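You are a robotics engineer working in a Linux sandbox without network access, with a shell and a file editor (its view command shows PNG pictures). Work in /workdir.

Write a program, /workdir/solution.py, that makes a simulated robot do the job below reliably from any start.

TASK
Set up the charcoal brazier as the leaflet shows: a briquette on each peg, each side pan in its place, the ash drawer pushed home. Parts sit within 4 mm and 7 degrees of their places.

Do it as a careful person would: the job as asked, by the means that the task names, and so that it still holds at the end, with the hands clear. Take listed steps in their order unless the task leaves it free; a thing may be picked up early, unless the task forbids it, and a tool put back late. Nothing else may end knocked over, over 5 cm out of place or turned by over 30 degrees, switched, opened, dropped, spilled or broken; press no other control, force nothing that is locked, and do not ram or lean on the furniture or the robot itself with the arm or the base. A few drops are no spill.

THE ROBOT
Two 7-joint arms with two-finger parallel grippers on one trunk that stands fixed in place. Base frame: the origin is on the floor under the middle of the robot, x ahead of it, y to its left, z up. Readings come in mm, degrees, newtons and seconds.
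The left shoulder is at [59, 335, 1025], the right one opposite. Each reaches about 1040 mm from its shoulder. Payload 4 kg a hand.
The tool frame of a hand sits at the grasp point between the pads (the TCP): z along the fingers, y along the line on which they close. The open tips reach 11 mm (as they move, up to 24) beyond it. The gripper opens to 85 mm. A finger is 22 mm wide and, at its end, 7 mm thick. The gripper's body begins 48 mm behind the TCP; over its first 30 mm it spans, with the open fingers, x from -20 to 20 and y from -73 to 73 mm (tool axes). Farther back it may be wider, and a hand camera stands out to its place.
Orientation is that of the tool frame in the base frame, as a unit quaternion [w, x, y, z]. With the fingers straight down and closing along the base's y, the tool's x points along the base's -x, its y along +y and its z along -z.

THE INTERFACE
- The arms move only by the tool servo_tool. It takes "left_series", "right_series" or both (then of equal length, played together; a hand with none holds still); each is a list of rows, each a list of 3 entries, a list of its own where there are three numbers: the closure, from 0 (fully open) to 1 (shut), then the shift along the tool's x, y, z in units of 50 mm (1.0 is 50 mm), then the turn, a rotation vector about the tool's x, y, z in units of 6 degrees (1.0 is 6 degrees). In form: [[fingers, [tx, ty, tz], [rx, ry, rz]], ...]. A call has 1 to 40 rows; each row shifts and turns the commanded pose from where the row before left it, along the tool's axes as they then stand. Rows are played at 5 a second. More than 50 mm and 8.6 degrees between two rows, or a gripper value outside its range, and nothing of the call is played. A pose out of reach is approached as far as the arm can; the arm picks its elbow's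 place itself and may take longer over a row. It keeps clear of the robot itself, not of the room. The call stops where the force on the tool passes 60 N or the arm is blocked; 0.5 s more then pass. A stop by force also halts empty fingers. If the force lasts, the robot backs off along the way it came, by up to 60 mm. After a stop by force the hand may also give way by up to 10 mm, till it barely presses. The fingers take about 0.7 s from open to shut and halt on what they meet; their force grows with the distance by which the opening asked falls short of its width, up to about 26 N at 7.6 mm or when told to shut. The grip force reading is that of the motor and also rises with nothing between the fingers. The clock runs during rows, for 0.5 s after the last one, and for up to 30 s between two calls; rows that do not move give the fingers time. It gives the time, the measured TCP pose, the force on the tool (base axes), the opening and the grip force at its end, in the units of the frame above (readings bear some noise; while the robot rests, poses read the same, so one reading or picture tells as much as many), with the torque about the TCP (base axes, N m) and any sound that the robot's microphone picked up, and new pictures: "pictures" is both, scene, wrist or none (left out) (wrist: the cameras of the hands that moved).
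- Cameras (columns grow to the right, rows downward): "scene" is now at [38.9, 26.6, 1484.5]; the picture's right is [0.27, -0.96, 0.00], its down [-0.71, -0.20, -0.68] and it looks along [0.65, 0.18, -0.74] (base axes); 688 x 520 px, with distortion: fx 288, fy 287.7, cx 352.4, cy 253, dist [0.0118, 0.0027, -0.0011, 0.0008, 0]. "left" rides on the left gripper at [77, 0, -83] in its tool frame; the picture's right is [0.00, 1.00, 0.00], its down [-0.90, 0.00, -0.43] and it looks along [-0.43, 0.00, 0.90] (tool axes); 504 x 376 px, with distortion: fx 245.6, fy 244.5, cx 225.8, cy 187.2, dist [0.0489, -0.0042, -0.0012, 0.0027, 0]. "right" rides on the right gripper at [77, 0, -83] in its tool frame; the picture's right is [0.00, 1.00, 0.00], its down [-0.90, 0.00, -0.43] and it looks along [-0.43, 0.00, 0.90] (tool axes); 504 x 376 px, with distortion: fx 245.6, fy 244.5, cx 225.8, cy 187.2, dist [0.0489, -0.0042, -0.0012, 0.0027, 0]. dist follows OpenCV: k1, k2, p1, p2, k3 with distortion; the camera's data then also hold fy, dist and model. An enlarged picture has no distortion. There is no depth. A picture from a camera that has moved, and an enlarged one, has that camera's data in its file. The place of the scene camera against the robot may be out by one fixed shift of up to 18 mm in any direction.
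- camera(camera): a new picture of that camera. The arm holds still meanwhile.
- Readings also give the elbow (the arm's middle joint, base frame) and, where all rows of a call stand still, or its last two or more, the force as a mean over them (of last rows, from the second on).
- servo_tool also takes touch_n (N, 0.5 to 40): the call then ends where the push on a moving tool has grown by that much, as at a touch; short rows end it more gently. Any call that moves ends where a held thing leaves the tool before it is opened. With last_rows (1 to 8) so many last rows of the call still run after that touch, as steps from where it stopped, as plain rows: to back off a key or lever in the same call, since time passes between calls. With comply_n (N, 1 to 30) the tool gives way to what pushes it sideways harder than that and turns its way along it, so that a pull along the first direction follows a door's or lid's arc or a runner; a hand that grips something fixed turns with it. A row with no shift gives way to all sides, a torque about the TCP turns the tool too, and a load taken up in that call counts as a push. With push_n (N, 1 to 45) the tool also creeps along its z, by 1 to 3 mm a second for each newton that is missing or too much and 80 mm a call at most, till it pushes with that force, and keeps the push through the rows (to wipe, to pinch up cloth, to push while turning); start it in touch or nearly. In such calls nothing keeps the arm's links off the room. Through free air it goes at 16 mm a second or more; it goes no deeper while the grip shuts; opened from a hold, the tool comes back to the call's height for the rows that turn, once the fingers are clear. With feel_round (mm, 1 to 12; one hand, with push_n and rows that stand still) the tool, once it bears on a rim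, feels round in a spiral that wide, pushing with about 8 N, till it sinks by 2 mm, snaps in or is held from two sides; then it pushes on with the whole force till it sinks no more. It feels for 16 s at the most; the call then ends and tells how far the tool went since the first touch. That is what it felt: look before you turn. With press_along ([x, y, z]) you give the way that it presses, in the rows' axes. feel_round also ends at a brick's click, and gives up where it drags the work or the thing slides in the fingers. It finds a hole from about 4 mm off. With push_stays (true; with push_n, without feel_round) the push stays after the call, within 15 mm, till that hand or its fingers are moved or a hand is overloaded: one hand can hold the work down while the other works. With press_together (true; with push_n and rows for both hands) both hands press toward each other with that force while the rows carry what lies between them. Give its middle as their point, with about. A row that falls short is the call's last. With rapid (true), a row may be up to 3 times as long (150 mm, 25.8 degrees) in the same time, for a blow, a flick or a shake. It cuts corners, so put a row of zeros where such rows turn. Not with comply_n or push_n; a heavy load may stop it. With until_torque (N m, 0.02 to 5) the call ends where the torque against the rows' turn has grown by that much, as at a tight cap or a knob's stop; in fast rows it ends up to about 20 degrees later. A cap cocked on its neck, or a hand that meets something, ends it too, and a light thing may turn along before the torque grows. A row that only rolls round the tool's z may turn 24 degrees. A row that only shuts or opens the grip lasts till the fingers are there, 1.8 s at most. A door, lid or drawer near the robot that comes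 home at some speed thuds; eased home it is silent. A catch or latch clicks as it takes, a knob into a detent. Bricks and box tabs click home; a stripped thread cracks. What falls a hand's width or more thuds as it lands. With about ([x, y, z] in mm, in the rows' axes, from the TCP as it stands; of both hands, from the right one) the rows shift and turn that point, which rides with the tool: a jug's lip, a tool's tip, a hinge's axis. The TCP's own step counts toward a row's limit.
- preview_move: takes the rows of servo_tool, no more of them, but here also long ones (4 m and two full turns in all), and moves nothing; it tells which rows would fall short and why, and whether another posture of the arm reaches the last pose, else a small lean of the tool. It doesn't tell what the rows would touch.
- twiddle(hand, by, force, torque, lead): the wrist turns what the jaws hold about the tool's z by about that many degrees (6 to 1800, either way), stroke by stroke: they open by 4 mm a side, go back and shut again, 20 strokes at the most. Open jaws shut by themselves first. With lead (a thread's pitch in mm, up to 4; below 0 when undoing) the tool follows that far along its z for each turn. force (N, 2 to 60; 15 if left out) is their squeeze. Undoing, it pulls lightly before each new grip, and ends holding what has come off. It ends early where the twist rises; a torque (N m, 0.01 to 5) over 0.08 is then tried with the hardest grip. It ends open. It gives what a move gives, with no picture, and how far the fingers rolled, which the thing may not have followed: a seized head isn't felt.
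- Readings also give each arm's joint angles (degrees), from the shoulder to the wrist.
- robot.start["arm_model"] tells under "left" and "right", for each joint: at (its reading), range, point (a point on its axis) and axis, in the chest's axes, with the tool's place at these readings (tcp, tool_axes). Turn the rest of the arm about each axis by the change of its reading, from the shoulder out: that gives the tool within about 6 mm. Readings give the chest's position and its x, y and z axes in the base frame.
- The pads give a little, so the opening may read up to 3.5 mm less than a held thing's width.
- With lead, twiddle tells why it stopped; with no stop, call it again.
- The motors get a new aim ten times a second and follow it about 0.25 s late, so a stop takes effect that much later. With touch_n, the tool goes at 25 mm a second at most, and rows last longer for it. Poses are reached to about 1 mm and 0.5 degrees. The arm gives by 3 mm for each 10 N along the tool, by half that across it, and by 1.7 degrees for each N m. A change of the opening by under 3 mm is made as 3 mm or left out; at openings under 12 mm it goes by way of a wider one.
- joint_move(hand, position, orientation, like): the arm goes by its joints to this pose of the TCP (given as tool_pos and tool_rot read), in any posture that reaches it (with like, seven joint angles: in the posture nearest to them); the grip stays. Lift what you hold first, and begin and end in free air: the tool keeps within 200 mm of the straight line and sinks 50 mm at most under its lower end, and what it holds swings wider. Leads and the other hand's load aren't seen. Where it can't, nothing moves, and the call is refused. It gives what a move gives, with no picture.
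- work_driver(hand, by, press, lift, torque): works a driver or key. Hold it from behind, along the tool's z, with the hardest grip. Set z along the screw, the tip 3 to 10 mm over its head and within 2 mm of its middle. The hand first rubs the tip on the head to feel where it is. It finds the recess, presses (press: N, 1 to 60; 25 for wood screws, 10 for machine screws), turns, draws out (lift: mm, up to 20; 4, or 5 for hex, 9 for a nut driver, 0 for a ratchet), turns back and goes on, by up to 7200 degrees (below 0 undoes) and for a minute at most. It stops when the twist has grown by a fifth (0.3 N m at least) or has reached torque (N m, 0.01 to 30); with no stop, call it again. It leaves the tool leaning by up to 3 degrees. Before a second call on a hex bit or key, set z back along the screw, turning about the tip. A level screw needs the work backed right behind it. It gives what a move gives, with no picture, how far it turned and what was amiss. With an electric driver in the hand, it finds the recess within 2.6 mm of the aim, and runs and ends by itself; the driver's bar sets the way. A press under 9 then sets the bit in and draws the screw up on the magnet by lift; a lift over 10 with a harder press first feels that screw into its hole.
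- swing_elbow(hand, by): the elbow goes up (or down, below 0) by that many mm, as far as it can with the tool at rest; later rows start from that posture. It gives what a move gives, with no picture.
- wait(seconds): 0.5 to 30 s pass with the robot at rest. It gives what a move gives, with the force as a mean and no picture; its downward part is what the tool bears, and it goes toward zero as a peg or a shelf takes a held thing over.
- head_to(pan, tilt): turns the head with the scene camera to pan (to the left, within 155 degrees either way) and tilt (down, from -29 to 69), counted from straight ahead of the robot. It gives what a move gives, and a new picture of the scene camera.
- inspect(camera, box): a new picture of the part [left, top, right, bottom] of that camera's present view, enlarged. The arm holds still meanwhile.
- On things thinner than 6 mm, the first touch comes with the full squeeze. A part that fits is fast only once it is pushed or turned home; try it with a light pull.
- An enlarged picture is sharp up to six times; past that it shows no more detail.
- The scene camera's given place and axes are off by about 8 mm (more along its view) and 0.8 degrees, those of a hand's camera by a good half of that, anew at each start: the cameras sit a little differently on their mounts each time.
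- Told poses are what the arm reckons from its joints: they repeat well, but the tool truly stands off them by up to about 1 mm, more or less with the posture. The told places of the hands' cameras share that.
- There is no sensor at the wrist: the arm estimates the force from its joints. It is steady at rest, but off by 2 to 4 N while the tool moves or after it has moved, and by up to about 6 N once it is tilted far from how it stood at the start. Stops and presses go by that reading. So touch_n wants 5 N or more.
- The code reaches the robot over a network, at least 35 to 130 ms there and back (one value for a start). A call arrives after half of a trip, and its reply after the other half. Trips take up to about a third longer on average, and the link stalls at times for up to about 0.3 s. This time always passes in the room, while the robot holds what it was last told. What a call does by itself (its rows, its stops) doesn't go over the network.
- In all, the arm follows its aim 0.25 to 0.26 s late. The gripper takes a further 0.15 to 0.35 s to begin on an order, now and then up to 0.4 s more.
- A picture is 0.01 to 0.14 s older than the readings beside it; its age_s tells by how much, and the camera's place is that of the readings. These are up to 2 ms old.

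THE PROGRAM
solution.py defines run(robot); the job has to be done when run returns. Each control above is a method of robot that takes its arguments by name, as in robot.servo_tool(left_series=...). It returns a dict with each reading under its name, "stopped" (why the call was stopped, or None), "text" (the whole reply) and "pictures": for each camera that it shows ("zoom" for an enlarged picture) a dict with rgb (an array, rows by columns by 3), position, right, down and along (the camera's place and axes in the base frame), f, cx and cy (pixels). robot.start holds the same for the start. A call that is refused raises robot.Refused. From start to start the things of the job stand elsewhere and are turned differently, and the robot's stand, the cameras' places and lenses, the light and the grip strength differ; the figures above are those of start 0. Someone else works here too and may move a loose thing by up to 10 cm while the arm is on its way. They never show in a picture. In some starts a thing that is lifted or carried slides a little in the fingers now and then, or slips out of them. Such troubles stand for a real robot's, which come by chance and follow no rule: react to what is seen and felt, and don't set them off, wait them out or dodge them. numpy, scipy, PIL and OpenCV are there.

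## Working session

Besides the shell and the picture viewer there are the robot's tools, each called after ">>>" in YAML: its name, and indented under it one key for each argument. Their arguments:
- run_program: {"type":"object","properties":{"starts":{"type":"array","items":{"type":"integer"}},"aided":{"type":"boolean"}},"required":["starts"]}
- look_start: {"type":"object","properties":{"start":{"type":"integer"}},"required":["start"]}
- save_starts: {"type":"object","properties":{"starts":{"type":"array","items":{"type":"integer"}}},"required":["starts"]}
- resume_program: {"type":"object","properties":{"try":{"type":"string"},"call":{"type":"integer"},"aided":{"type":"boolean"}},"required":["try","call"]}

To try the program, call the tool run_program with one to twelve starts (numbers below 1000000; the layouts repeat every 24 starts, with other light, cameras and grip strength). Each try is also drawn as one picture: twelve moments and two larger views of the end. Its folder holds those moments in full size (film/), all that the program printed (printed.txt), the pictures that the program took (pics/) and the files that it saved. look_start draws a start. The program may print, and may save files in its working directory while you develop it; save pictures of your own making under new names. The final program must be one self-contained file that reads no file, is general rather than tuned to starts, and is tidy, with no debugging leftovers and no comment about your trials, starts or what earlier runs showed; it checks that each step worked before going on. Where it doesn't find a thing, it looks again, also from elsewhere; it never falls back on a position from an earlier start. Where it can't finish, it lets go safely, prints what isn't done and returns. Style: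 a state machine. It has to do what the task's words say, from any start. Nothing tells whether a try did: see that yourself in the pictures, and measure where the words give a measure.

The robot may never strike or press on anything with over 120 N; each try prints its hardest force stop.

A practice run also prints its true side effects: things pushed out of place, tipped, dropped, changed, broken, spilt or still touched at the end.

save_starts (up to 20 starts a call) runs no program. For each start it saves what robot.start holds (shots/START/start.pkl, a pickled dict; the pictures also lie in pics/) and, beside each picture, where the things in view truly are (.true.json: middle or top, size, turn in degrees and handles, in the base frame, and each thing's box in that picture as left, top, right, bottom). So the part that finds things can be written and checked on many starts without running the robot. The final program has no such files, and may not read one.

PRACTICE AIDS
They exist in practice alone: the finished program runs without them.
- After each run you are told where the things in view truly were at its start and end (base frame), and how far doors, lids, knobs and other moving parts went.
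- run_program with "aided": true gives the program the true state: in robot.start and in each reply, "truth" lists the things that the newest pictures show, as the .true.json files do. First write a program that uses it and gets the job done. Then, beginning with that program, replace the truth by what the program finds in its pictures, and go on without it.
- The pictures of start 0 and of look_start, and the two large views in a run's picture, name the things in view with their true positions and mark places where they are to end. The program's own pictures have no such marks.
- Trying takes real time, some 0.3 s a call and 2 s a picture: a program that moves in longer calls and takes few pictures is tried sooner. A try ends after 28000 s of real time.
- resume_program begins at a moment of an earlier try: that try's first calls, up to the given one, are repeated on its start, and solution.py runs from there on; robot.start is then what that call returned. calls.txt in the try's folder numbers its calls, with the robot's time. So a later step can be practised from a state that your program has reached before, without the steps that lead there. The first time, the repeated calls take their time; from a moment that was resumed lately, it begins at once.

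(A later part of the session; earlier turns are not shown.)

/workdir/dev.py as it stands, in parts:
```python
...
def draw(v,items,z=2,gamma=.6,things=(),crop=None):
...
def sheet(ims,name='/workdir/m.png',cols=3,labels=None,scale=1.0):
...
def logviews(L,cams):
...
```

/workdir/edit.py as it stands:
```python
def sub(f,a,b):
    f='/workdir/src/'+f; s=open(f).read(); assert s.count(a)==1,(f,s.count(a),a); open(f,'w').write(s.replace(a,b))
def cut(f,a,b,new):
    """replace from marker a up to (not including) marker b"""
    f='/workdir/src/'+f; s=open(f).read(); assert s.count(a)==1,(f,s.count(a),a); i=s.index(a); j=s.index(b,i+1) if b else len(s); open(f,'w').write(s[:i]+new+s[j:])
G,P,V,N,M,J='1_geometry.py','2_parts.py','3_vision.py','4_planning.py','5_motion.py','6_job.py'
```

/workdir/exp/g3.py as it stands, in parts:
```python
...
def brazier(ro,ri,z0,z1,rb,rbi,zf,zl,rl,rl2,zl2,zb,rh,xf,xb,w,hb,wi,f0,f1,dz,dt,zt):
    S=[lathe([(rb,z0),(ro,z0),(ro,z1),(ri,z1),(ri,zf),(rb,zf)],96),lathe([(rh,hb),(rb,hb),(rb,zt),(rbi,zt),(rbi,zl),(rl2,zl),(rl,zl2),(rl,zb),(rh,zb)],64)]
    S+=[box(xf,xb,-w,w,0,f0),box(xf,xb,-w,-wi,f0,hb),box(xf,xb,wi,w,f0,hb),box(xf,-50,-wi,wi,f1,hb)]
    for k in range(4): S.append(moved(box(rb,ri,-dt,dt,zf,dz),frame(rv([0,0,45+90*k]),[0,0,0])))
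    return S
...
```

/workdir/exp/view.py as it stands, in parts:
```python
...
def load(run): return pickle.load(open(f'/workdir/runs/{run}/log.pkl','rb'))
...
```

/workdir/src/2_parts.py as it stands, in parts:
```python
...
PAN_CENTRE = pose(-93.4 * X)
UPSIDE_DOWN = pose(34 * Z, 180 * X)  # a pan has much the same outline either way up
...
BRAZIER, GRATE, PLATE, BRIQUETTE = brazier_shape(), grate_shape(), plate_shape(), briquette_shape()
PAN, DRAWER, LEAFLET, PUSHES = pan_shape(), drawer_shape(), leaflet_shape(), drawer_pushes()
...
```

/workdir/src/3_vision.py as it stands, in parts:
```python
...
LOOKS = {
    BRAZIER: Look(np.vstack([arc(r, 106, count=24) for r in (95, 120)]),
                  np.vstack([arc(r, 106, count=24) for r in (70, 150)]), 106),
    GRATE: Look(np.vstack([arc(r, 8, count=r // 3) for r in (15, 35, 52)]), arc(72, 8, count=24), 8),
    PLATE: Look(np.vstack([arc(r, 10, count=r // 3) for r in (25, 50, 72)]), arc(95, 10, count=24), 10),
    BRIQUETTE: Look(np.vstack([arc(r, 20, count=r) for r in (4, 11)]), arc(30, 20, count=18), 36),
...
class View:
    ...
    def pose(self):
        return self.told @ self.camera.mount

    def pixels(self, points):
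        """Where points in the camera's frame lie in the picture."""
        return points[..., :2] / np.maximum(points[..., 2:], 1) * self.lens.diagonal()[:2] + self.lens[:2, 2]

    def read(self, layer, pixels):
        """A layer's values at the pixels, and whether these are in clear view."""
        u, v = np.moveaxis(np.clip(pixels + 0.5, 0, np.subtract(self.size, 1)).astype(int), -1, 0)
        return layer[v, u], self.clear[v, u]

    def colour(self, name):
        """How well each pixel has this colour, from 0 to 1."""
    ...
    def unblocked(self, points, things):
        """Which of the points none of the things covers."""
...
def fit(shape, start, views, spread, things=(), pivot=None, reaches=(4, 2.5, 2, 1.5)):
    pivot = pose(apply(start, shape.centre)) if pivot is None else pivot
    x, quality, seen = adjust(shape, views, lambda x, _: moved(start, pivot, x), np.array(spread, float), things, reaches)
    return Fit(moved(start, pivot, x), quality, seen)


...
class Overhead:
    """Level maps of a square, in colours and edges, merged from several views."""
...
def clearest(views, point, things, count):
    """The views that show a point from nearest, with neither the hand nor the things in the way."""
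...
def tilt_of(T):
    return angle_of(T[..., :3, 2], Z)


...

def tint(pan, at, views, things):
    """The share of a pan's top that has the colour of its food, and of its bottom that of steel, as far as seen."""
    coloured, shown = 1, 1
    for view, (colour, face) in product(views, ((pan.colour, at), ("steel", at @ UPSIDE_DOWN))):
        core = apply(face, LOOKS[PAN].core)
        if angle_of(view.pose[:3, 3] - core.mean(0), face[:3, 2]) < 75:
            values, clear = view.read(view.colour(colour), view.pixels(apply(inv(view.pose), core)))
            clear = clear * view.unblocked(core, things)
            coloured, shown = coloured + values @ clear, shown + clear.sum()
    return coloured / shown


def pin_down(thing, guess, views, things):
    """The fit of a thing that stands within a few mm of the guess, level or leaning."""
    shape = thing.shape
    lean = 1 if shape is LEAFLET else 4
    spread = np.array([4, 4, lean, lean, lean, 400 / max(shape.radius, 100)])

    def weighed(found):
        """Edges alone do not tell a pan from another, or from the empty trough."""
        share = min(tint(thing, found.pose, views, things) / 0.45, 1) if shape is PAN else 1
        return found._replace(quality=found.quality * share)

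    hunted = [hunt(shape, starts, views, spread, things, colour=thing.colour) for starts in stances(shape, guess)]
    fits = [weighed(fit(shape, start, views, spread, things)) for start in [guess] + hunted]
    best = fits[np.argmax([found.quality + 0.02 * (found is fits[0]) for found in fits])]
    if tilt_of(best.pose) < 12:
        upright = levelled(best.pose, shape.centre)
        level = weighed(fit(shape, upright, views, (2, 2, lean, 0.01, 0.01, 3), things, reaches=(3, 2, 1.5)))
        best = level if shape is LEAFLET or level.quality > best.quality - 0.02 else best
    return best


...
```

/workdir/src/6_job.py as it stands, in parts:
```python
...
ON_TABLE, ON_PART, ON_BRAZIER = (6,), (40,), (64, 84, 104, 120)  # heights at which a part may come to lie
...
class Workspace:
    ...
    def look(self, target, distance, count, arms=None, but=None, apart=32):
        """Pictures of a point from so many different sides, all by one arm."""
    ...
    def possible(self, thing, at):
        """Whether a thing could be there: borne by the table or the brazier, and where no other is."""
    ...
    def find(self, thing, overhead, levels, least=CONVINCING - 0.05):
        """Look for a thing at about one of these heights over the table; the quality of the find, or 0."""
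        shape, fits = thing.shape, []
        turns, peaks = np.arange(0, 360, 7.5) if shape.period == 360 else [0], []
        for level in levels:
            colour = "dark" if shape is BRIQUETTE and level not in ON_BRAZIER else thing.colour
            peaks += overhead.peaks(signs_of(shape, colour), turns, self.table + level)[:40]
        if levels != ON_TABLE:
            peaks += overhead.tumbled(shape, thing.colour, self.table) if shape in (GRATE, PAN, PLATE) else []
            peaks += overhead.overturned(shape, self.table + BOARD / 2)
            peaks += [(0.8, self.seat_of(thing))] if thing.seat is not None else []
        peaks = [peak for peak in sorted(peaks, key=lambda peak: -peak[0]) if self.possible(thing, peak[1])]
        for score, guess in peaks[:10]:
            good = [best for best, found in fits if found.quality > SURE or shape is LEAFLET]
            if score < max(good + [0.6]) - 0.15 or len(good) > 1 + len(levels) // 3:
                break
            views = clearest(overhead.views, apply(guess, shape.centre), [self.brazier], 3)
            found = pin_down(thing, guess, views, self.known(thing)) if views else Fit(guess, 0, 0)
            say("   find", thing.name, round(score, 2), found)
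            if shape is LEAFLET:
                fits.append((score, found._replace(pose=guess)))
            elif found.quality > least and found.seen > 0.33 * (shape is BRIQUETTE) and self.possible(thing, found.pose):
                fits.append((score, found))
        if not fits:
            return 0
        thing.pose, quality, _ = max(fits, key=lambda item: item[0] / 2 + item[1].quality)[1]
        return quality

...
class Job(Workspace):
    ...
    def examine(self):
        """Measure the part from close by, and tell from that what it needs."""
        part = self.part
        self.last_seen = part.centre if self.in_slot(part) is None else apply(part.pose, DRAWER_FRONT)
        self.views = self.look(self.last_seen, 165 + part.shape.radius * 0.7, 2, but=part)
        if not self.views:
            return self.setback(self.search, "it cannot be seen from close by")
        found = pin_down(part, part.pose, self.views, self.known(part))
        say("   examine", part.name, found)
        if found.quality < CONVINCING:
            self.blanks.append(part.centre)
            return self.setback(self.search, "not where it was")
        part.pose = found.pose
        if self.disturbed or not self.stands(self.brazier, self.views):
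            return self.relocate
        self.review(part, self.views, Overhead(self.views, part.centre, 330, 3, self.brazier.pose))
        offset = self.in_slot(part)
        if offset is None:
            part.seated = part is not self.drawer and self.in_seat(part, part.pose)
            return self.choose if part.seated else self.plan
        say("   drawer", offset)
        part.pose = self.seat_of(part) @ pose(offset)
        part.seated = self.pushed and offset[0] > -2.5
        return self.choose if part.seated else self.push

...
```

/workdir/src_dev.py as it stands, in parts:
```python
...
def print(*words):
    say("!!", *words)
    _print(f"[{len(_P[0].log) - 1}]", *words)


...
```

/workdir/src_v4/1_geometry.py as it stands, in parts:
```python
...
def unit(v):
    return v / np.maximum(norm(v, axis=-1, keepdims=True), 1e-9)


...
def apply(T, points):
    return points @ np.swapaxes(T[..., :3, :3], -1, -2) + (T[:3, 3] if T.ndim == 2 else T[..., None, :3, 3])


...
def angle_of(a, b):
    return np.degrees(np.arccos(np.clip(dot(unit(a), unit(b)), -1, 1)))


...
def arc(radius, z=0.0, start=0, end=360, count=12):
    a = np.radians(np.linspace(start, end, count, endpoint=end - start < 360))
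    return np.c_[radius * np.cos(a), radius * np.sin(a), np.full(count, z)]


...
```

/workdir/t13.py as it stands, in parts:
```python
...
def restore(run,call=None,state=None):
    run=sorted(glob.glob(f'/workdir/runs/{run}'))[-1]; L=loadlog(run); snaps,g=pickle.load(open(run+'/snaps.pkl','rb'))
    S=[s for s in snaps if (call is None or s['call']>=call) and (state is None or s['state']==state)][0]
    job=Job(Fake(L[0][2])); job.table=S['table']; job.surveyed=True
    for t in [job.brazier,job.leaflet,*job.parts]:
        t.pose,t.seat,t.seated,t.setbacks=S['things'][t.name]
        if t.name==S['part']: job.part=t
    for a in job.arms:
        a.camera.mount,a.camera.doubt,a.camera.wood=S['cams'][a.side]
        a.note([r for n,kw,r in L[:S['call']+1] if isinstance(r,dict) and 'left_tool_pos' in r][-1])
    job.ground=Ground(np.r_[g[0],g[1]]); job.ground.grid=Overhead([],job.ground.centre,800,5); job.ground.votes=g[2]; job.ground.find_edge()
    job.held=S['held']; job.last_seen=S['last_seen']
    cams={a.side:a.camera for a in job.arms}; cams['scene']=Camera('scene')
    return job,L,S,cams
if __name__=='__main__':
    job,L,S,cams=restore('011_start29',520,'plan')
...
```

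>>> resume_program:
  try: "018_start152"
  call: 654
  aided: true

```text
start 152: the program ran to its end; ended at 1757 s after 194 calls; force stops 0; side effects: none; picture: runs/026_start152/film.png
truly, at the start (base frame, mm): charcoal brazier middle [677.0, 164.0, 794.0], turned -86.0 degrees; ash drawer middle [593.0, 500.0, 765.0], turned -90.0 degrees; fire grate middle [720.0, 382.0, 770.0], turned -90.0 degrees; charcoal briquette middle [570.0, -220.0, 766.0], turned -90.0 degrees; charcoal briquette middle [542.0, -303.0, 763.0], turned 158.0 degrees; charcoal briquette middle [617.0, -267.0, 766.0], turned 0.0 degrees; charcoal briquette middle [738.0, -250.0, 766.0], turned -154.0 degrees; charcoal briquette middle [915.0, -15.0, 758.0], turned -134.0 degrees; charcoal briquette middle [935.0, -313.0, 758.0], turned -152.0 degrees; corn side pan middle [740.0, -90.0, 766.0], turned -90.0 degrees; kimchi side pan middle [584.0, -90.0, 766.0], turned -90.0 degrees; garlic side pan middle [929.0, -200.0, 763.0], turned -17.0 degrees; chilli side pan middle [662.0, -90.0, 766.0], turned -90.0 degrees; domed grill plate middle [810.0, 627.0, 771.0], turned 123.0 degrees
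truly, at the end (base frame, mm): charcoal brazier middle [677.0, 164.0, 794.0], turned -86.0 degrees; ash drawer middle [593.0, 500.0, 765.0], turned -90.0 degrees; fire grate middle [676.0, 164.0, 818.0], turned -87.0 degrees; charcoal briquette middle [711.0, 188.0, 822.0], turned 63.0 degrees; charcoal briquette middle [640.0, 142.0, 822.0], turned 124.0 degrees; charcoal briquette middle [674.0, 207.0, 822.0], turned 63.0 degrees; charcoal briquette middle [677.0, 124.0, 822.0], turned -117.0 degrees; charcoal briquette middle [713.0, 144.0, 822.0], turned 63.0 degrees; charcoal briquette middle [641.0, 183.0, 822.0], turned 4.0 degrees; corn side pan middle [740.0, -90.0, 766.0], turned -90.0 degrees; kimchi side pan middle [725.0, -398.0, 772.0], turned 95.0 degrees; garlic side pan middle [929.0, -199.0, 763.0], turned -17.0 degrees; chilli side pan middle [662.0, -90.0, 766.0], turned -90.0 degrees; domed grill plate middle [810.0, 627.0, 771.0], turned 123.0 degrees
[27] kimchi pan: no way to take it
[33] REFUSED joint_move it found no way there; nothing moved
[34] joint_move None
[37] kimchi pan: not where it was
[52] kimchi pan: not where it was
[87] joint_move None
[96] servo_tool stopped in row 31 (right hand): the held thing left the tool; the commanded pose is now the measured one
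[97] kimchi pan: it slipped out of the fingers
[110] kimchi pan: not where it was
[129] kimchi pan: it has moved
[146] kimchi pan: the grip missed
[153] kimchi pan: not where it was
[165] kimchi pan: not where it was
[192] kimchi pan: not where it was
[194] Not done: kimchi pan, corn pan, chilli pan, garlic pan, grill plate, ash drawer
seated kimchi pan False
```

```bash
cd /workdir; cut -c1-150 runs/024_start167/trace.txt | grep -v "neighbour\|base\|miss" | awk '!/find/ || / q0\.[4-9]/' | head -60
```

```text
[12]    find kimchi pan 1.1 q0.64 seen1.00 at[604.1 -64.8 780.5] yaw-88.1 tilt90.5
[18]    examine kimchi pan q0.61 seen1.00 at[571.2 -62.6 780.8] yaw-71.1 tilt87.7
[18]    move right tilt59 w42 at[ -5. -56.  23.] c7.0 off13 1
[28]    near q0.46 seen0.73 at[570.2 -65.2 782.2] yaw-70.1 tilt87.9 [-1.1 -2.8 -0.9  0.3  0.2  0.7]
[30]    gap 43.3 25.0
[34]    in hand q0.58 seen0.75 at[721.9  74.3 849.7] yaw-86.5 tilt4.9 [-2.4 -4.  -8.  -4.2  2.5  0.4]
[36]    lowered 3.2 False 41.4
[45]    examine kimchi pan q0.00 seen0.82 at[726.6  71.7 823.6] yaw-86.9 tilt0.0
[45] !! kimchi pan: not where it was
[54]    find kimchi pan 0.84 q0.47 seen0.30 at[ 704.5 -107.4  782.2] yaw-174.4 tilt167.7
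[54]    find kimchi pan 0.65 q0.46 seen0.39 at[706.  -80.5 779. ] yaw170.3 tilt162.6
[54]    find kimchi pan 0.63 q0.66 seen0.99 at[523.7 150.  766.9] yaw-43.2 tilt49.6
[54]    find kimchi pan 0.6 q0.46 seen0.57 at[ 869.8 -118.   770. ] yaw73.0 tilt90.1
[64]    examine kimchi pan q0.30 seen1.00 at[485.7 145.5 788.7] yaw-45.9 tilt119.3
[64] !! kimchi pan: not where it was
[73]    find kimchi pan 0.86 q0.41 seen0.93 at[490.9 199.2 769.6] yaw-44.8 tilt106.2
[73]    find kimchi pan 0.83 q0.49 seen0.79 at[510.8 -33.2 804.4] yaw125.2 tilt105.2
[73]    find kimchi pan 0.8 q0.41 seen0.95 at[490.8  51.2 770.6] yaw-45.2 tilt73.5
[73]    find kimchi pan 0.72 q0.46 seen0.91 at[522.2   7.8 783.6] yaw128.9 tilt106.5
[73]    find kimchi pan 0.7 q0.44 seen0.96 at[454.1  87.5 770.5] yaw-140.3 tilt82.0
[73]    find kimchi pan 0.69 q0.48 seen1.00 at[492.3 309.3 766.8] yaw36.2 tilt106.7
[82]    find kimchi pan 0.92 q0.45 seen0.81 at[549.5 144.1 769.4] yaw162.0 tilt67.1
[82]    find kimchi pan 0.85 q0.54 seen0.67 at[510.5  22.6 764.7] yaw11.3 tilt67.2
[82]    find kimchi pan 0.82 q0.55 seen0.81 at[483.3 101.2 787.7] yaw155.6 tilt112.7
[82]    find kimchi pan 0.81 q0.50 seen0.81 at[481.8  74.9 784. ] yaw172.3 tilt112.8
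[82]    find kimchi pan 0.75 q0.52 seen0.95 at[482.4 -44.8 785.5] yaw-176.6 tilt112.6
[91]    find kimchi pan 0.5 q0.61 seen0.34 at[608.4   6.4 771. ] yaw-65.3 tilt72.6
[91]    find kimchi pan 0.48 q0.48 seen0.47 at[702.6 -89.6 787. ] yaw-174.5 tilt162.2
[97]    examine kimchi pan q0.38 seen1.00 at[611.9   7.9 777.7] yaw-16.8 tilt74.8
[97] !! kimchi pan: not where it was
[106]    find kimchi pan 0.75 q0.48 seen0.69 at[486.1 -43.3 808.1] yaw-69.1 tilt101.6
[115]    find kimchi pan 1.07 q0.55 seen0.90 at[471.4 156.3 762.5] yaw13.5 tilt112.4
[115]    find kimchi pan 0.89 q0.58 seen0.85 at[479.7  84.1 782.3] yaw173.0 tilt111.4
[115]    find kimchi pan 0.84 q0.53 seen0.63 at[506.2 352.7 757.3] yaw158.7 tilt66.7
[115]    find kimchi pan 0.75 q0.44 seen0.81 at[999.6 182.9 785.7] yaw6.6 tilt132.5
[124]    find kimchi pan 0.77 q0.41 seen0.27 at[ 705.1 -111.3  785.4] yaw-164.9 tilt167.7
[124]    find kimchi pan 0.52 q0.46 seen0.93 at[923.9 -70.5 775.4] yaw148.7 tilt50.3
[124]    find kimchi pan 0.5 q0.46 seen0.43 at[963.2 334.8 805. ] yaw97.3 tilt110.6
[133]    find kimchi pan 0.95 q0.55 seen0.12 at[701.5 249.4 777. ] yaw118.6 tilt140.4
[133]    find kimchi pan 0.81 q0.48 seen0.16 at[721.6 259.3 784.6] yaw106.2 tilt142.6
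[133]    find kimchi pan 0.8 q0.45 seen0.36 at[721.9 272.9 798.8] yaw83.5 tilt118.3
[142]    find kimchi pan 0.8 q0.48 seen0.88 at[724.1  76.6 845.5] yaw-87.6 tilt38.1
[142]    find kimchi pan 0.78 q0.42 seen0.63 at[504.6 342.5 792.9] yaw-79.6 tilt87.2
[151]    find kimchi pan 0.73 q0.43 seen0.58 at[474.6 227.5 777.2] yaw-33.7 tilt105.1
[157]    find kimchi pan 0.93 q0.51 seen0.86 at[ 469.5 -107.   770.9] yaw39.1 tilt94.3
[157]    find kimchi pan 0.82 q0.49 seen0.88 at[ 503.7 -147.2  774.7] yaw112.4 tilt86.1
[157]    find kimchi pan 0.81 q0.52 seen0.68 at[ 467.6 -297.8  765.2] yaw59.6 tilt94.4
[157]    find kimchi pan 0.8 q0.49 seen0.82 at[ 468.4 -231.   766.8] yaw17.9 tilt94.1
[157]    find kimchi pan 0.78 q0.49 seen0.93 at[ 541.2 -104.9  770.7] yaw-149.1 tilt93.2
[157]    find kimchi pan 0.68 q0.45 seen0.78 at[473.8 -68.4 770.3] yaw-167.4 tilt107.5
[157]    find kimchi pan 0.68 q0.40 seen0.77 at[502.  -30.9 764.1] yaw143.6 tilt85.6
[157]    find kimchi pan 0.68 q0.42 seen0.88 at[ 537.1 -180.2  776.5] yaw-45.7 tilt83.7
[166]    find kimchi pan 0.81 q0.54 seen0.71 at[ 475.5 -374.9  771.1] yaw5.0 tilt109.0
[166]    find kimchi pan 0.8 q0.40 seen1.00 at[ 756.4 -291.4  766.3] yaw45.1 tilt85.1
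[166]    find kimchi pan 0.77 q0.73 seen0.90 at[ 812.1 -520.3  793. ] yaw-171.7 tilt95.1
[166]    find kimchi pan 0.7 q0.75 seen0.79 at[ 754.6 -520.7  787.6] yaw-17.4 tilt95.1
[172]    examine kimchi pan q0.13 seen1.00 at[ 811.7 -520.3  792.9] yaw-171.8 tilt95.3
[172] !! kimchi pan: not where it was
[187] !! joint_move None
[193]    find kimchi pan 0.92 q0.53 seen0.10 at[721.9 259.6 770.2] yaw89.7 tilt171.9
```

```bash
cd /workdir && cut -c1-150 runs/026_start152/trace.txt | grep -v "neighbour\|base\|miss " | awk '!/find/ || / q0\.[4-9]/' | head -70
```

```text
[12]    find kimchi pan 1.19 q0.56 seen0.89 at[506.3 -86.6 782.4] yaw25.8 tilt175.8
[12]    find kimchi pan 0.71 q0.48 seen0.12 at[564.6 148.3 794.2] yaw139.4 tilt82.6
[12]    find kimchi pan 0.7 q0.43 seen0.57 at[809.  -77.7 787.4] yaw155.6 tilt147.9
[12]    find kimchi pan 0.63 q0.54 seen0.63 at[513.2 145.8 779.8] yaw-37.8 tilt69.3
[21]    find kimchi pan 1.35 q0.61 seen0.13 at[569.1 147.4 806.3] yaw-169.2 tilt156.7
[27]    examine kimchi pan q0.49 seen0.34 at[584.  143.5 802.7] yaw-171.8 tilt167.7
[27] !! kimchi pan: no way to take it
[33] !! REFUSED joint_move it found no way there; nothing moved
[34] !! joint_move None
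[37]    examine kimchi pan q0.34 seen0.11 at[574.2 140.1 806. ] yaw-177.9 tilt170.4
[37] !! kimchi pan: not where it was
[46]    find kimchi pan 0.86 q0.40 seen0.81 at[479.9 157.6 787. ] yaw-8.3 tilt104.2
[46]    find kimchi pan 0.83 q0.65 seen1.00 at[487.8 347.6 774.7] yaw40.6 tilt74.9
[52]    examine kimchi pan q0.47 seen1.00 at[537.1 350.8 785.2] yaw41.1 tilt99.8
[52] !! kimchi pan: not where it was
[61]    find kimchi pan 1.03 q0.51 seen0.92 at[535.3 447.4 792.9] yaw-86.9 tilt89.5
[61]    find kimchi pan 0.97 q0.58 seen0.90 at[534.6 586.  783.1] yaw-112.6 tilt89.3
[61]    find kimchi pan 0.9 q0.45 seen0.92 at[467.8 227.5 778.2] yaw55.2 tilt90.7
[61]    find kimchi pan 0.89 q0.46 seen1.00 at[535.6 289.7 742.3] yaw85.1 tilt89.7
[61]    find kimchi pan 0.87 q0.46 seen0.88 at[468.  174.9 790.2] yaw-87.0 tilt90.6
[61]    find kimchi pan 0.87 q0.41 seen0.77 at[536.2 173.5 810.8] yaw91.1 tilt89.5
[61]    find kimchi pan 0.86 q0.56 seen0.86 at[501.  487.1 774.1] yaw-87.4 tilt90.7
[61]    find kimchi pan 0.84 q0.41 seen0.90 at[536.1 206.3 785.9] yaw89.5 tilt89.7
[70]    find kimchi pan 1.16 q0.63 seen0.08 at[577.8 148.8 791.2] yaw-165.5 tilt169.3
[70]    find kimchi pan 0.95 q0.54 seen0.40 at[679.9 318.2 756.3] yaw104.9 tilt79.4
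[70]    find kimchi pan 0.92 q0.46 seen0.60 at[504.2 145.4 750.8] yaw-151.0 tilt63.5
[70]    find kimchi pan 0.91 q0.43 seen0.77 at[472.6  82.7 772.8] yaw-6.8 tilt104.2
[70]    find kimchi pan 0.9 q0.42 seen0.69 at[503.4 123.3 755.4] yaw-158.9 tilt75.6
[70]    find kimchi pan 0.89 q0.64 seen0.78 at[508.6 -87.3 782.6] yaw24.3 tilt171.5
[70]    find kimchi pan 0.88 q0.43 seen0.33 at[587.9 149.3 801.1] yaw-97.5 tilt89.4
[70]    find kimchi pan 0.84 q0.44 seen0.72 at[473.6 183.2 776.3] yaw-160.3 tilt104.4
[78]    examine kimchi pan q0.61 seen0.97 at[509.7 -87.2 780.9] yaw26.3 tilt167.7
[78]    move right tilt72 w42 at[-1. 49. 20.] c9.2 via[ 630. -386.  742.] 1
[84]    afresh False
[87] !! joint_move None
[91]    near q0.56 seen0.94 at[508.4 -88.1 780.3] yaw25.7 tilt167.7 [-1.6  0.2  0.3 -0.6 -0.3  0.5]
[93]    gap 42.4 23.8
[96] !! servo_tool stopped in row 31 (right hand): the held thing left the tool; the commanded pose is now the measured one
[97] !! kimchi pan: it slipped out of the fingers
[104]    find kimchi pan 0.9 q0.45 seen0.85 at[ 633.6 -291.6  753.6] yaw79.4 tilt71.0
[104]    find kimchi pan 0.88 q0.49 seen0.87 at[ 480.7 -332.6  775.3] yaw158.6 tilt112.5
[104]    find kimchi pan 0.82 q0.67 seen1.00 at[ 522.  -208.3  783.2] yaw-38.0 tilt108.3
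[104]    find kimchi pan 0.68 q0.62 seen1.00 at[ 523.5 -241.   787.8] yaw-45.5 tilt108.2
[110]    examine kimchi pan q0.04 seen0.99 at[ 522.6 -208.1  783.3] yaw-38.7 tilt108.4
[110] !! kimchi pan: not where it was
[116]    find kimchi pan 1.16 q0.69 seen1.00 at[ 512.2 -200.2  771.7] yaw116.4 tilt89.0
[122]    examine kimchi pan q0.63 seen1.00 at[ 511.1 -196.3  762.4] yaw-143.0 tilt87.2
[122]    move right tilt14 w35 at[  7. -29.  18.] c8.4 via[ 680. -361.  742.] 1
[128]    near q0.41 seen0.94 at[ 508.2 -197.8  760.9] yaw-150.0 tilt86.5 [-1.4  1.6 -3.   0.3  0.7 -0.1]
[129] !! kimchi pan: it has moved
[136]    examine kimchi pan q0.58 seen1.00 at[ 510.7 -196.9  760.6] yaw-147.7 tilt87.1
[136]    move right tilt14 w35 at[  7. -29.  18.] c8.4 via[ 680. -361.  742.] 1
[142]    near q0.44 seen0.95 at[ 508.3 -198.2  758.6] yaw-158.8 tilt86.4 [-1.8  1.3 -2.5 -0.   0.6 -0.5]
[144]    gap 0.0 17.6
[146] !! kimchi pan: the grip missed
[153]    examine kimchi pan q0.10 seen0.99 at[ 544.7 -196.9  767.6] yaw121.3 tilt94.3
[153] !! kimchi pan: not where it was
[159]    find kimchi pan 0.87 q0.49 seen0.89 at[475.2 -18.7 801.9] yaw-80.7 tilt95.8
[159]    find kimchi pan 0.8 q0.58 seen0.27 at[685.4  69.  826.9] yaw-85.5 tilt4.6
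[159]    find kimchi pan 0.74 q0.46 seen0.95 at[ 474.3 -103.8  780.7] yaw-60.9 tilt94.2
[159]    find kimchi pan 0.71 q0.42 seen1.00 at[ 545.1 -145.3  774.1] yaw74.3 tilt86.8
[159]    find kimchi pan 0.69 q0.48 seen0.81 at[ 507.3 -301.8  783.1] yaw54.4 tilt85.8
[159]    find kimchi pan 0.69 q0.40 seen1.00 at[ 545.4 -108.3  769. ] yaw73.9 tilt86.9
[159]    find kimchi pan 0.69 q0.61 seen1.00 at[ 472.  -349.4  772.1] yaw38.1 tilt94.1
[165]    examine kimchi pan q0.24 seen0.81 at[681.3  66.4 819.3] yaw-87.8 tilt11.8
[165] !! kimchi pan: not where it was
[183]    find kimchi pan 1.2 q0.82 seen0.11 at[694.1 303.6 784.6] yaw86.4 tilt58.9
[192]    examine kimchi pan q0.38 seen0.24 at[688.3 259.8 797.2] yaw82.0 tilt123.5
[192] !! kimchi pan: not where it was
[194] !! Not done: kimchi pan, corn pan, chilli pan, garlic pan, grill plate, ash drawer
```

```bash
cd /workdir && cat > t45.py <<'E'
"""collect pan candidates of the searches in resumed runs -> /tmp/cands_RUN.pkl (pose, truth distance, view calls)"""
from t13 import *
import dev
from multiprocessing import Pool
def one(run):
    d=sorted(glob.glob(f'/workdir/runs/{run}'))[-1]; snaps,g=pickle.load(open(d+'/snaps.pkl','rb'))
    job,L,S,cams=restore(run,0,'search'); part=job.part; out=[]
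    lines=[l for l in open(d+'/trace.txt') if ' find ' in l]; calls=sorted({int(l[1:l.index(']')]) for l in lines})
    V=logviews(L,cams)
    for c in calls[:14]:
        S=[s for s in snaps if s['call']<c and s['state']=='search'][-1]
        for t in [job.brazier,job.leaflet,*job.parts]: t.pose,t.seat,t.seated,t.setbacks=S['things'][t.name]
        part.pose=None; prev=max([x for x in calls if x<c]+[S['call']]); views=[v for v in V if prev<v.call<=c][-3:]
        T=[(abs(i-c),t) for i,(n,kw,q) in enumerate(L) if isinstance(q,dict) and i>=S['call'] for t in q.get('truth') or [] if 'kimch' in t['name']]
        t=min(T,key=lambda x:x[0])[1]
        A=np.array([np.eye(3)-np.outer(a,a) for a in [v.pose[:3,:3]@(inv(pose())[:3,:3]@[0,-.2,.98]) for v in views]]); target=np.linalg.lstsq(A.sum(0),sum(a@v.pose[:3,3] for a,v in zip(A,views)),rcond=None)[0]
        def say(*w):
            f=w[3]
            if f.quality>.4: out.append(dict(run=run,call=c,score=w[2],fit=f,err=norm(apply(f.pose,PAN.centre)-t['centre']),tilt=t['tilt'],views=[v.call for v in views],snap=S['call']))
        dev.say=say
        job.find(part,Overhead(views,target,260,3,job.brazier.pose),ON_TABLE+ON_PART+ON_BRAZIER)
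        for v in V: v.layers={}
    for o in out: o['fit']=tuple(o['fit'])
    pickle.dump(out,open(f'/tmp/cands_{run}.pkl','wb')); return run,len(out),sum(o['err']<12 for o in out)
if __name__=='__main__':
    for o in Pool(2,maxtasksperchild=1).map(one,['024_start167','026_start152','025_start159'],1): print(o)
E
time python3 t45.py
```

```text
('024_start167', 48, np.int64(2))
('026_start152', 33, np.int64(3))
('025_start159', 1, np.int64(1))
real	4m16.826s
user	7m22.221s
sys	0m6.198s
```

```bash
cd /workdir && cat > t46.py <<'E'
from t13 import *
job,L,S,cams=restore('024_start167',0,'search'); V=logviews(L[:50],cams); ims=[];lab=[]
for i,(n,kw,q) in enumerate(L[:50]):
    if isinstance(q,dict):
        for t in q.get('truth') or []:
            if 'kimch' in t['name']: print(i,t['centre'],t['tilt'],t['yaw'])
for v in V:
    if v.call in (28,34,42,45): ims.append(draw(v,[],z=1)); lab.append(v.call)
sheet(ims,cols=2,labels=lab)
E
python3 t46.py
```

```text
0 [588.0, -64.0, 780.0] 90 -94.0
1 [588.0, -64.0, 780.0] 90 -94.0
2 [588.0, -63.0, 780.0] 90 -94.0
3 [588.0, -63.0, 780.0] 90 -94.0
4 [588.0, -63.0, 780.0] 90 -94.0
5 [588.0, -63.0, 780.0] 90 -94.0
6 [588.0, -63.0, 780.0] 90 -94.0
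7 [588.0, -63.0, 780.0] 90 -94.0
8 [588.0, -63.0, 780.0] 90 -94.0
9 [588.0, -63.0, 780.0] 90 -94.0
10 [588.0, -63.0, 780.0] 90 -94.0
11 [588.0, -63.0, 780.0] 90 -94.0
12 [588.0, -63.0, 780.0] 90 -94.0
13 [588.0, -63.0, 780.0] 90 -94.0
14 [588.0, -63.0, 780.0] 90 -94.0
15 [588.0, -63.0, 780.0] 90 -94.0
16 [588.0, -63.0, 780.0] 90 -94.0
17 [588.0, -63.0, 780.0] 90 -94.0
18 [588.0, -63.0, 780.0] 90 -94.0
19 [588.0, -63.0, 780.0] 90 -94.0
20 [588.0, -63.0, 780.0] 90 -94.0
21 [588.0, -63.0, 780.0] 90 -94.0
22 [588.0, -63.0, 780.0] 90 -94.0
23 [588.0, -63.0, 780.0] 90 -94.0
24 [588.0, -63.0, 780.0] 90 -94.0
25 [588.0, -63.0, 780.0] 90 -94.0
26 [588.0, -63.0, 780.0] 90 -94.0
27 [588.0, -63.0, 780.0] 90 -94.0
28 [588.0, -63.0, 780.0] 90 -94.0
29 [588.0, -63.0, 780.0] 90 -94.0
30 [588.0, -63.0, 780.0] 90 -94.0
31 [587.0, -63.0, 804.0] 90 -94.0
32 [587.0, -63.0, 804.0] 90 -94.0
33 [728.0, 76.0, 869.0] 174 -171.0
34 [728.0, 76.0, 869.0] 174 -171.0
35 [731.0, 74.0, 878.0] 178 -172.0
36 [731.0, 75.0, 867.0] 177 -171.0
37 [732.0, 68.0, 860.0] 155 -176.0
38 [719.0, 68.0, 859.0] 145 176.0
39 [719.0, 68.0, 859.0] 145 176.0
40 [719.0, 68.0, 859.0] 145 176.0
41 [719.0, 68.0, 859.0] 145 176.0
42 [719.0, 68.0, 859.0] 145 176.0
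43 [719.0, 68.0, 859.0] 145 176.0
44 [719.0, 68.0, 859.0] 145 176.0
45 [719.0, 68.0, 859.0] 145 176.0
46 [719.0, 68.0, 859.0] 145 176.0
47 [719.0, 68.0, 859.0] 145 176.0
48 [719.0, 68.0, 859.0] 145 176.0
49 [719.0, 68.0, 859.0] 145 176.0
```

View /workdir/m.png

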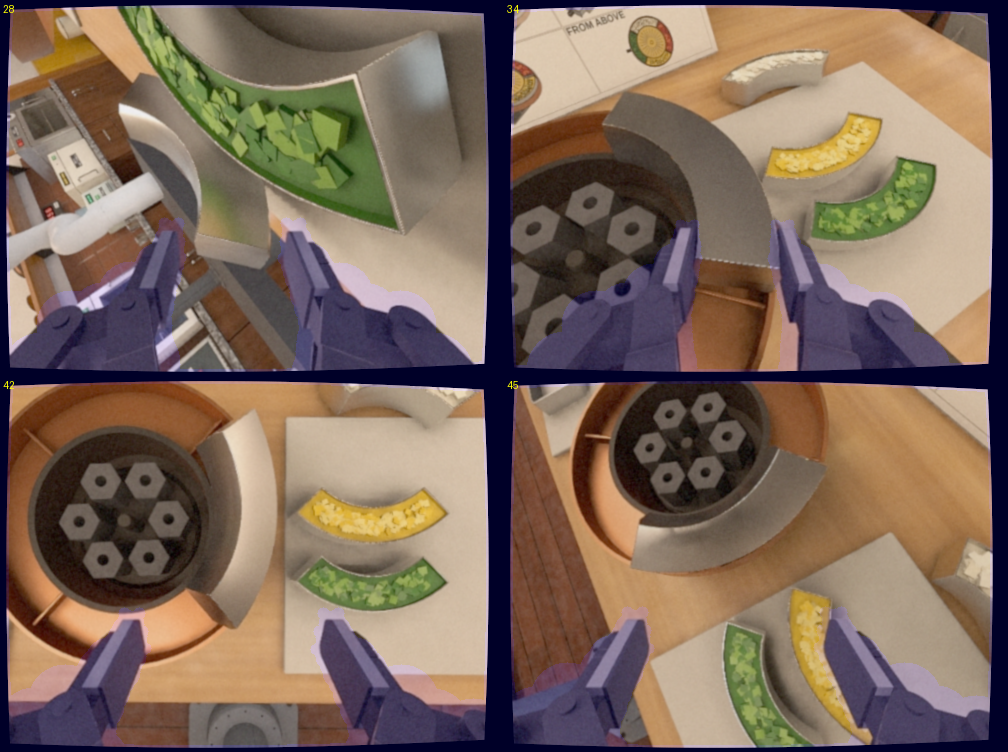

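```bash
cd /workdir && cat > t47.py <<'E'
from t13 import *
def faces(at):
    a=np.linspace(-39,39,14); out=[('food',apply(at,LOOKS[PAN].core),np.tile(at[:3,2],(42,1))),('bot',apply(at@UPSIDE_DOWN,LOOKS[PAN].core),np.tile(-at[:3,2],(42,1)))]
    for r,s in((85,-1),(125,1)):
        p=np.vstack([arc(r,z,-39,39,14) for z in(10,19,28)]); out.append(('wall',apply(at@PAN_CENTRE,p),s*unit(p*[1,1,0])@at[:3,:3].T))
    return out
rows=[]
for run in ['024_start167','026_start152','025_start159']:
    job,L,S,cams=restore(run,0,'search'); V={v.call:v for v in logviews(L,cams)}; del L
    for o in pickle.load(open(f'/tmp/cands_{run}.pkl','rb')):
        at,q,seen=o['fit']; views=clearest([V[c] for c in o['views']],apply(at,PAN.centre),[job.brazier],3); st={k:np.zeros(2) for k in('food','bot','wall')}
        for name,p,n in faces(at):
            for v in views:
                val,cl=v.read(v.colour('red' if name=='food' else 'steel'),v.pixels(apply(inv(v.pose),p)))
                w=cl*v.unblocked(p,[job.brazier])*(angle_of(v.pose[:3,3]-p,n)<82)*((n[:,2]>.6) if name=='wall' else 1); st[name]+=[val@w,w.sum()]
        pv=[fit(PAN,at,[v],(.1,)*6,[job.brazier],reaches=(1.5,)).quality for v in views]
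        foot=apply(at,PAN.vertices)[:,2].min()-job.table; inl=job.ground.at(job.ground.top,apply(at,LOOKS[PAN].core)).mean()
        rows.append((o['err']<12,q,f"{'TRUE' if o['err']<12 else '    '} q{q:.2f} s{seen:.2f} t{tilt_of(at):3.0f} foot{foot:4.0f} in{inl:.1f} "+' '.join(f'{k}{a/max(b,1):.2f}/{b:3.0f}' for k,(a,b) in st.items())+f' pv{np.round(pv,2)} {run[:3]}:{o["call"]}'))
for r in sorted(rows,key=lambda r:(-int(r[0]),-r[1]))[:52]: print(r[2])
E
python3 t47.py
```

```text
TRUE q0.66 s0.92 t170 foot   2 in1.0 food0.00/  0 bot1.00/ 42 wall0.00/  0 pv[0.65] 026:46
TRUE q0.65 s0.77 t170 foot  -2 in1.0 food0.00/  0 bot1.00/ 69 wall0.00/  0 pv[0.66 0.62] 026:70
TRUE q0.64 s1.00 t 91 foot   7 in1.0 food0.79/ 42 bot0.92/  5 wall0.99/126 pv[0.72 0.57 0.58] 024:12
TRUE q0.64 s1.00 t 77 foot   0 in1.0 food0.80/ 42 bot0.00/  0 wall0.64/126 pv[0.64 0.63 0.6 ] 025:12
TRUE q0.58 s0.88 t170 foot  -6 in1.0 food0.00/  0 bot0.99/122 wall0.00/  0 pv[0.66 0.52 0.51] 026:12
TRUE q0.48 s0.88 t 38 foot  86 in1.0 food0.00/ 17 bot0.17/ 27 wall1.00/ 24 pv[0.53 0.42] 024:142
     q0.80 s0.51 t 95 foot  -6 in1.0 food0.00/  0 bot0.00/  0 wall0.00/  0 pv[0.8] 024:166
     q0.78 s0.63 t 95 foot   3 in1.0 food0.00/  0 bot0.00/  0 wall0.00/ 22 pv[0.78] 024:166
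     q0.77 s0.05 t113 foot  -8 in1.0 food0.00/  0 bot0.00/  0 wall0.00/  0 pv[0.77 0.   0.  ] 026:183
     q0.74 s0.06 t 70 foot  -5 in1.0 food0.00/  0 bot0.00/  0 wall0.00/  0 pv[0.75 0.   0.  ] 026:183
     q0.73 s0.81 t 95 foot  -1 in1.0 food0.00/  0 bot0.00/  0 wall0.00/ 37 pv[0.73] 024:166
     q0.69 s1.00 t 89 foot   2 in1.0 food0.00/  0 bot0.00/  0 wall0.00/ 78 pv[0.73 0.6 ] 026:116
     q0.69 s1.00 t116 foot  -3 in1.0 food0.00/  0 bot0.00/  0 wall0.00/ 39 pv[0.69] 026:104
     q0.68 s1.00 t 89 foot  -5 in1.0 food0.00/  0 bot0.00/  0 wall0.00/ 78 pv[0.72 0.57] 026:116
     q0.67 s0.11 t160 foot  12 in1.0 food0.00/  0 bot0.00/  0 wall0.00/  0 pv[0.64 0.62 0.36] 026:21
     q0.65 s1.00 t 75 foot  -3 in1.0 food0.00/  0 bot0.00/  0 wall0.00/ 42 pv[0.65] 026:46
     q0.64 s0.91 t113 foot  11 in1.0 food0.00/  0 bot0.00/  0 wall0.03/ 75 pv[0.65 0.6 ] 024:82
     q0.62 s0.76 t 89 foot  -2 in1.0 food0.00/  0 bot0.00/  0 wall0.26/ 73 pv[0.55 0.65] 026:61
     q0.62 s0.26 t152 foot  -4 in1.0 food0.00/  0 bot0.42/ 35 wall0.00/  0 pv[0.63 0.41] 024:91
     q0.62 s1.00 t116 foot -14 in1.0 food0.00/  0 bot0.00/  0 wall0.00/ 30 pv[0.61] 026:104
     q0.61 s1.00 t 94 foot  -6 in1.0 food0.00/  0 bot0.00/  0 wall0.16/ 42 pv[0.61] 026:159
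     q0.61 s0.88 t 85 foot  18 in1.0 food0.00/  0 bot0.00/  0 wall0.00/ 42 pv[0.61] 024:166
     q0.59 s0.53 t 71 foot   2 in1.0 food0.00/  0 bot1.00/ 19 wall1.00/ 43 pv[0.85 0.15] 026:104
     q0.58 s0.33 t 86 foot   1 in1.0 food0.00/  0 bot0.00/  0 wall0.24/ 58 pv[0.64 0.62 0.  ] 026:21
     q0.58 s0.27 t  5 foot  81 in1.0 food0.00/ 17 bot0.00/  0 wall0.00/  0 pv[0.59] 026:159
     q0.57 s0.63 t119 foot -10 in1.0 food0.00/ 42 bot0.00/  0 wall0.76/ 51 pv[0.44 0.68] 024:54
     q0.56 s0.79 t148 foot  -8 in1.0 food0.00/  0 bot0.00/  0 wall0.00/  0 pv[0.48 0.6 ] 024:106
     q0.56 s0.13 t134 foot -24 in1.0 food0.00/  0 bot0.00/  0 wall0.00/ 25 pv[0.56 0.   0.  ] 024:133
     q0.56 s1.07 t113 foot   0 in1.0 food0.00/  0 bot0.00/  0 wall0.16/ 84 pv[0.41 0.59] 024:82
     q0.54 s0.06 t157 foot  -2 in1.0 food0.00/  0 bot0.00/  0 wall0.00/  0 pv[0.55 0.22 0.25] 026:70
     q0.54 s0.32 t166 foot -14 in1.0 food0.00/  0 bot0.87/ 90 wall0.00/  0 pv[0.46 0.46 0.36] 024:54
     q0.54 s0.72 t 71 foot  -8 in1.0 food0.00/  0 bot0.00/ 33 wall0.17/ 54 pv[0.78 0.32] 024:166
     q0.53 s0.70 t 94 foot   5 in1.0 food0.00/  0 bot0.00/ 21 wall0.14/ 54 pv[0.59 0.39] 026:159
     q0.53 s0.68 t 94 foot -18 in1.0 food0.01/ 42 bot0.00/  0 wall0.01/ 55 pv[0.4  0.74] 024:157
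     q0.53 s0.95 t 94 foot  -9 in1.0 food0.00/  0 bot0.03/ 42 wall0.00/ 76 pv[0.75 0.31] 024:157
     q0.52 s0.86 t 71 foot -23 in0.9 food0.00/  0 bot0.00/ 36 wall0.23/ 57 pv[0.69 0.36] 024:166
     q0.51 s0.92 t107 foot  -6 in1.0 food0.00/ 13 bot0.00/  0 wall0.00/ 80 pv[0.58 0.41] 024:82
     q0.51 s0.85 t100 foot  20 in1.0 food0.00/  0 bot0.59/ 39 wall0.23/116 pv[0.59 0.63 0.29] 024:106
     q0.50 s0.98 t 82 foot -23 in1.0 food0.00/ 42 bot0.00/  0 wall0.24/123 pv[0.73 0.26 0.5 ] 024:73
     q0.50 s0.90 t 95 foot   3 in1.0 food0.00/  0 bot0.00/  0 wall0.39/ 55 pv[0.43 0.56] 026:159
     q0.50 s0.90 t 94 foot  -9 in1.0 food0.00/ 42 bot0.00/  0 wall0.40/ 73 pv[0.59 0.4 ] 024:157
     q0.50 s0.78 t112 foot  -8 in1.0 food0.00/ 37 bot0.00/  0 wall0.47/ 93 pv[0.52 0.63 0.26] 024:115
     q0.50 s0.81 t 89 foot  -4 in1.0 food0.00/  0 bot0.00/ 30 wall0.03/114 pv[0.07 0.71 0.67] 026:61
     q0.50 s0.60 t114 foot -24 in1.0 food0.00/  0 bot0.00/  0 wall0.31/ 46 pv[0.55 0.57] 024:115
     q0.50 s0.91 t 89 foot   1 in1.0 food0.00/  0 bot0.00/ 15 wall0.00/ 86 pv[0.4  0.63 0.1 ] 026:61
     q0.50 s0.91 t 74 foot -10 in1.0 food0.00/ 42 bot0.00/  0 wall0.00/104 pv[0.14 0.71 0.69] 024:73
     q0.50 s0.94 t 85 foot  -4 in1.0 food0.00/  0 bot0.00/  0 wall0.00/ 82 pv[0.71 0.27] 024:157
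     q0.49 s0.83 t 94 foot -12 in1.0 food0.00/ 42 bot0.00/  0 wall0.24/ 68 pv[0.6 0.4] 024:157
     q0.49 s0.84 t 90 foot   4 in1.0 food0.00/  0 bot0.00/  0 wall1.00/ 84 pv[0.56 0.56] 026:116
     q0.49 s0.69 t 67 foot   1 in1.0 food0.00/  0 bot0.00/  0 wall0.00/ 78 pv[0.62 0.31] 024:82
     q0.49 s0.93 t 93 foot  -9 in1.0 food0.00/  0 bot0.03/ 42 wall0.00/ 77 pv[0.68 0.33] 024:157
     q0.48 s0.92 t 86 foot  14 in1.0 food0.03/ 41 bot0.00/  0 wall0.29/ 72 pv[0.41 0.53] 026:159
```

```bash
cd /workdir && cat > e.py <<'E'
from edit import *
cut(V,'def tint(','\n\ndef pin_down','''def tint(pan, at, views, things):
    """How well the views bear out a pan's food on its top and steel on its bottom, from 0 to 1."""
    coloured, shown = 0, 8
    for view, (colour, face, worth) in product(views, ((pan.colour, at, 2.4), ("steel", at @ UPSIDE_DOWN, 1.25))):
        core = apply(face, LOOKS[PAN].core)
        if angle_of(view.pose[:3, 3] - core.mean(0), face[:3, 2]) < 82:
            values, clear = view.read(view.colour(colour), view.pixels(apply(inv(view.pose), core)))
            clear = clear * view.unblocked(core, things)
            coloured, shown = coloured + worth * values @ clear, shown + clear.sum()
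    return min(coloured / shown, 1)
''')
sub(V,'''        share = min(tint(thing, found.pose, views, things) / 0.45, 1) if shape is PAN else 1
        return found._replace(quality=found.quality * share)
''','''        share = tint(thing, found.pose, views, things) if shape is PAN else 1
        return found._replace(quality=found.quality * share)
''')
sub(J,'''            elif found.quality > least and found.seen > 0.33 * (shape is BRIQUETTE) and self.possible(thing, found.pose):
                fits.append((score, found))''','''            elif found.quality > least and self.possible(thing, found.pose):
                if found.seen > 0.33 or shape is not BRIQUETTE and tilt_of(found.pose) < 45:
                    fits.append((score, found))''')
sub(J,'''        self.views = self.look(self.last_seen, 165 + part.shape.radius * 0.7, 2, but=part)''','''        count = 2 if tilt_of(part.pose) < 45 else 3
        self.views = self.look(self.last_seen, 165 + part.shape.radius * 0.7, count, but=part)''')
E
python3 e.py; cat > t48.py <<'E'
"""false finds: search views replayed for every big part with its true place masked out"""
from t13 import *
import dev
from multiprocessing import Pool
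def one(a):
    run,name=a
    d=sorted(glob.glob(f'/workdir/runs/{run}'))[-1]; snaps,g=pickle.load(open(d+'/snaps.pkl','rb'))
    job,L,S,cams=restore(run,0,'search'); out=[]; part=[p for p in job.parts if p.name==name][0]
    lines=[l for l in open(d+'/trace.txt') if ' find ' in l]; calls=sorted({int(l[1:l.index(']')]) for l in lines})
    V=logviews(L,cams); key=name.split()[0 if 'pan' in name else -1]
    for c in calls[:14]:
        S=[s for s in snaps if s['call']<c and s['state']=='search'][-1]
        for t in [job.brazier,job.leaflet,*job.parts]: t.pose,t.seat,t.seated,t.setbacks=S['things'][t.name]
        part.pose=None; prev=max([x for x in calls if x<c]+[S['call']]); views=[v for v in V if prev<v.call<=c][-3:]
        T=[(abs(i-c),t) for i,(n,kw,q) in enumerate(L) if isinstance(q,dict) and i>=S['call'] for t in q.get('truth') or [] if key in t['name'] and 'board' not in t['name']]
        t=min(T,key=lambda x:x[0])[1]
        A=np.array([np.eye(3)-np.outer(a,a) for a in [v.pose[:3,:3]@[0,-.2,.98] for v in views]]); target=np.linalg.lstsq(A.sum(0),sum(a@v.pose[:3,3] for a,v in zip(A,views)),rcond=None)[0]
        q=job.find(part,Overhead(views,target,260,3,job.brazier.pose),ON_TABLE+ON_PART+ON_BRAZIER)
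        if q: e=norm(part.centre-t['centre']); out.append(f"{c}:{'T' if e<12 else 'F'}{q:.2f}/{tilt_of(part.pose):.0f}")
        for v in V: v.layers={}
    return run[:3],name,' '.join(out)
if __name__=='__main__':
    names=sys.argv[1:] or ('kimchi pan','ash drawer','grill plate','garlic pan')
    for o in Pool(2,maxtasksperchild=1).imap(one,[(r,n) for n in names for r in ['024_start167','026_start152']],1): print(*o,flush=True)
E
time timeout 570 python3 t48.py 'kimchi pan' 'ash drawer'
```

```text
024 kimchi pan 12:T0.64/91
026 kimchi pan 12:T0.58/170 21:T0.64/168 46:T0.66/170 70:T0.65/170 104:F0.52/71
024 ash drawer 12:F0.48/98 73:F0.47/89 82:F0.49/91 91:F0.54/15 124:F0.63/59 133:F0.51/10 142:F0.49/85 151:F0.58/34 157:F0.63/94 166:F0.72/85 178:F0.44/80
026 ash drawer 46:F0.52/78 61:T0.55/177 104:F0.55/72 116:F0.49/83 159:F0.53/86
real	8m25.713s
user	16m23.930s
sys	0m16.741s
```

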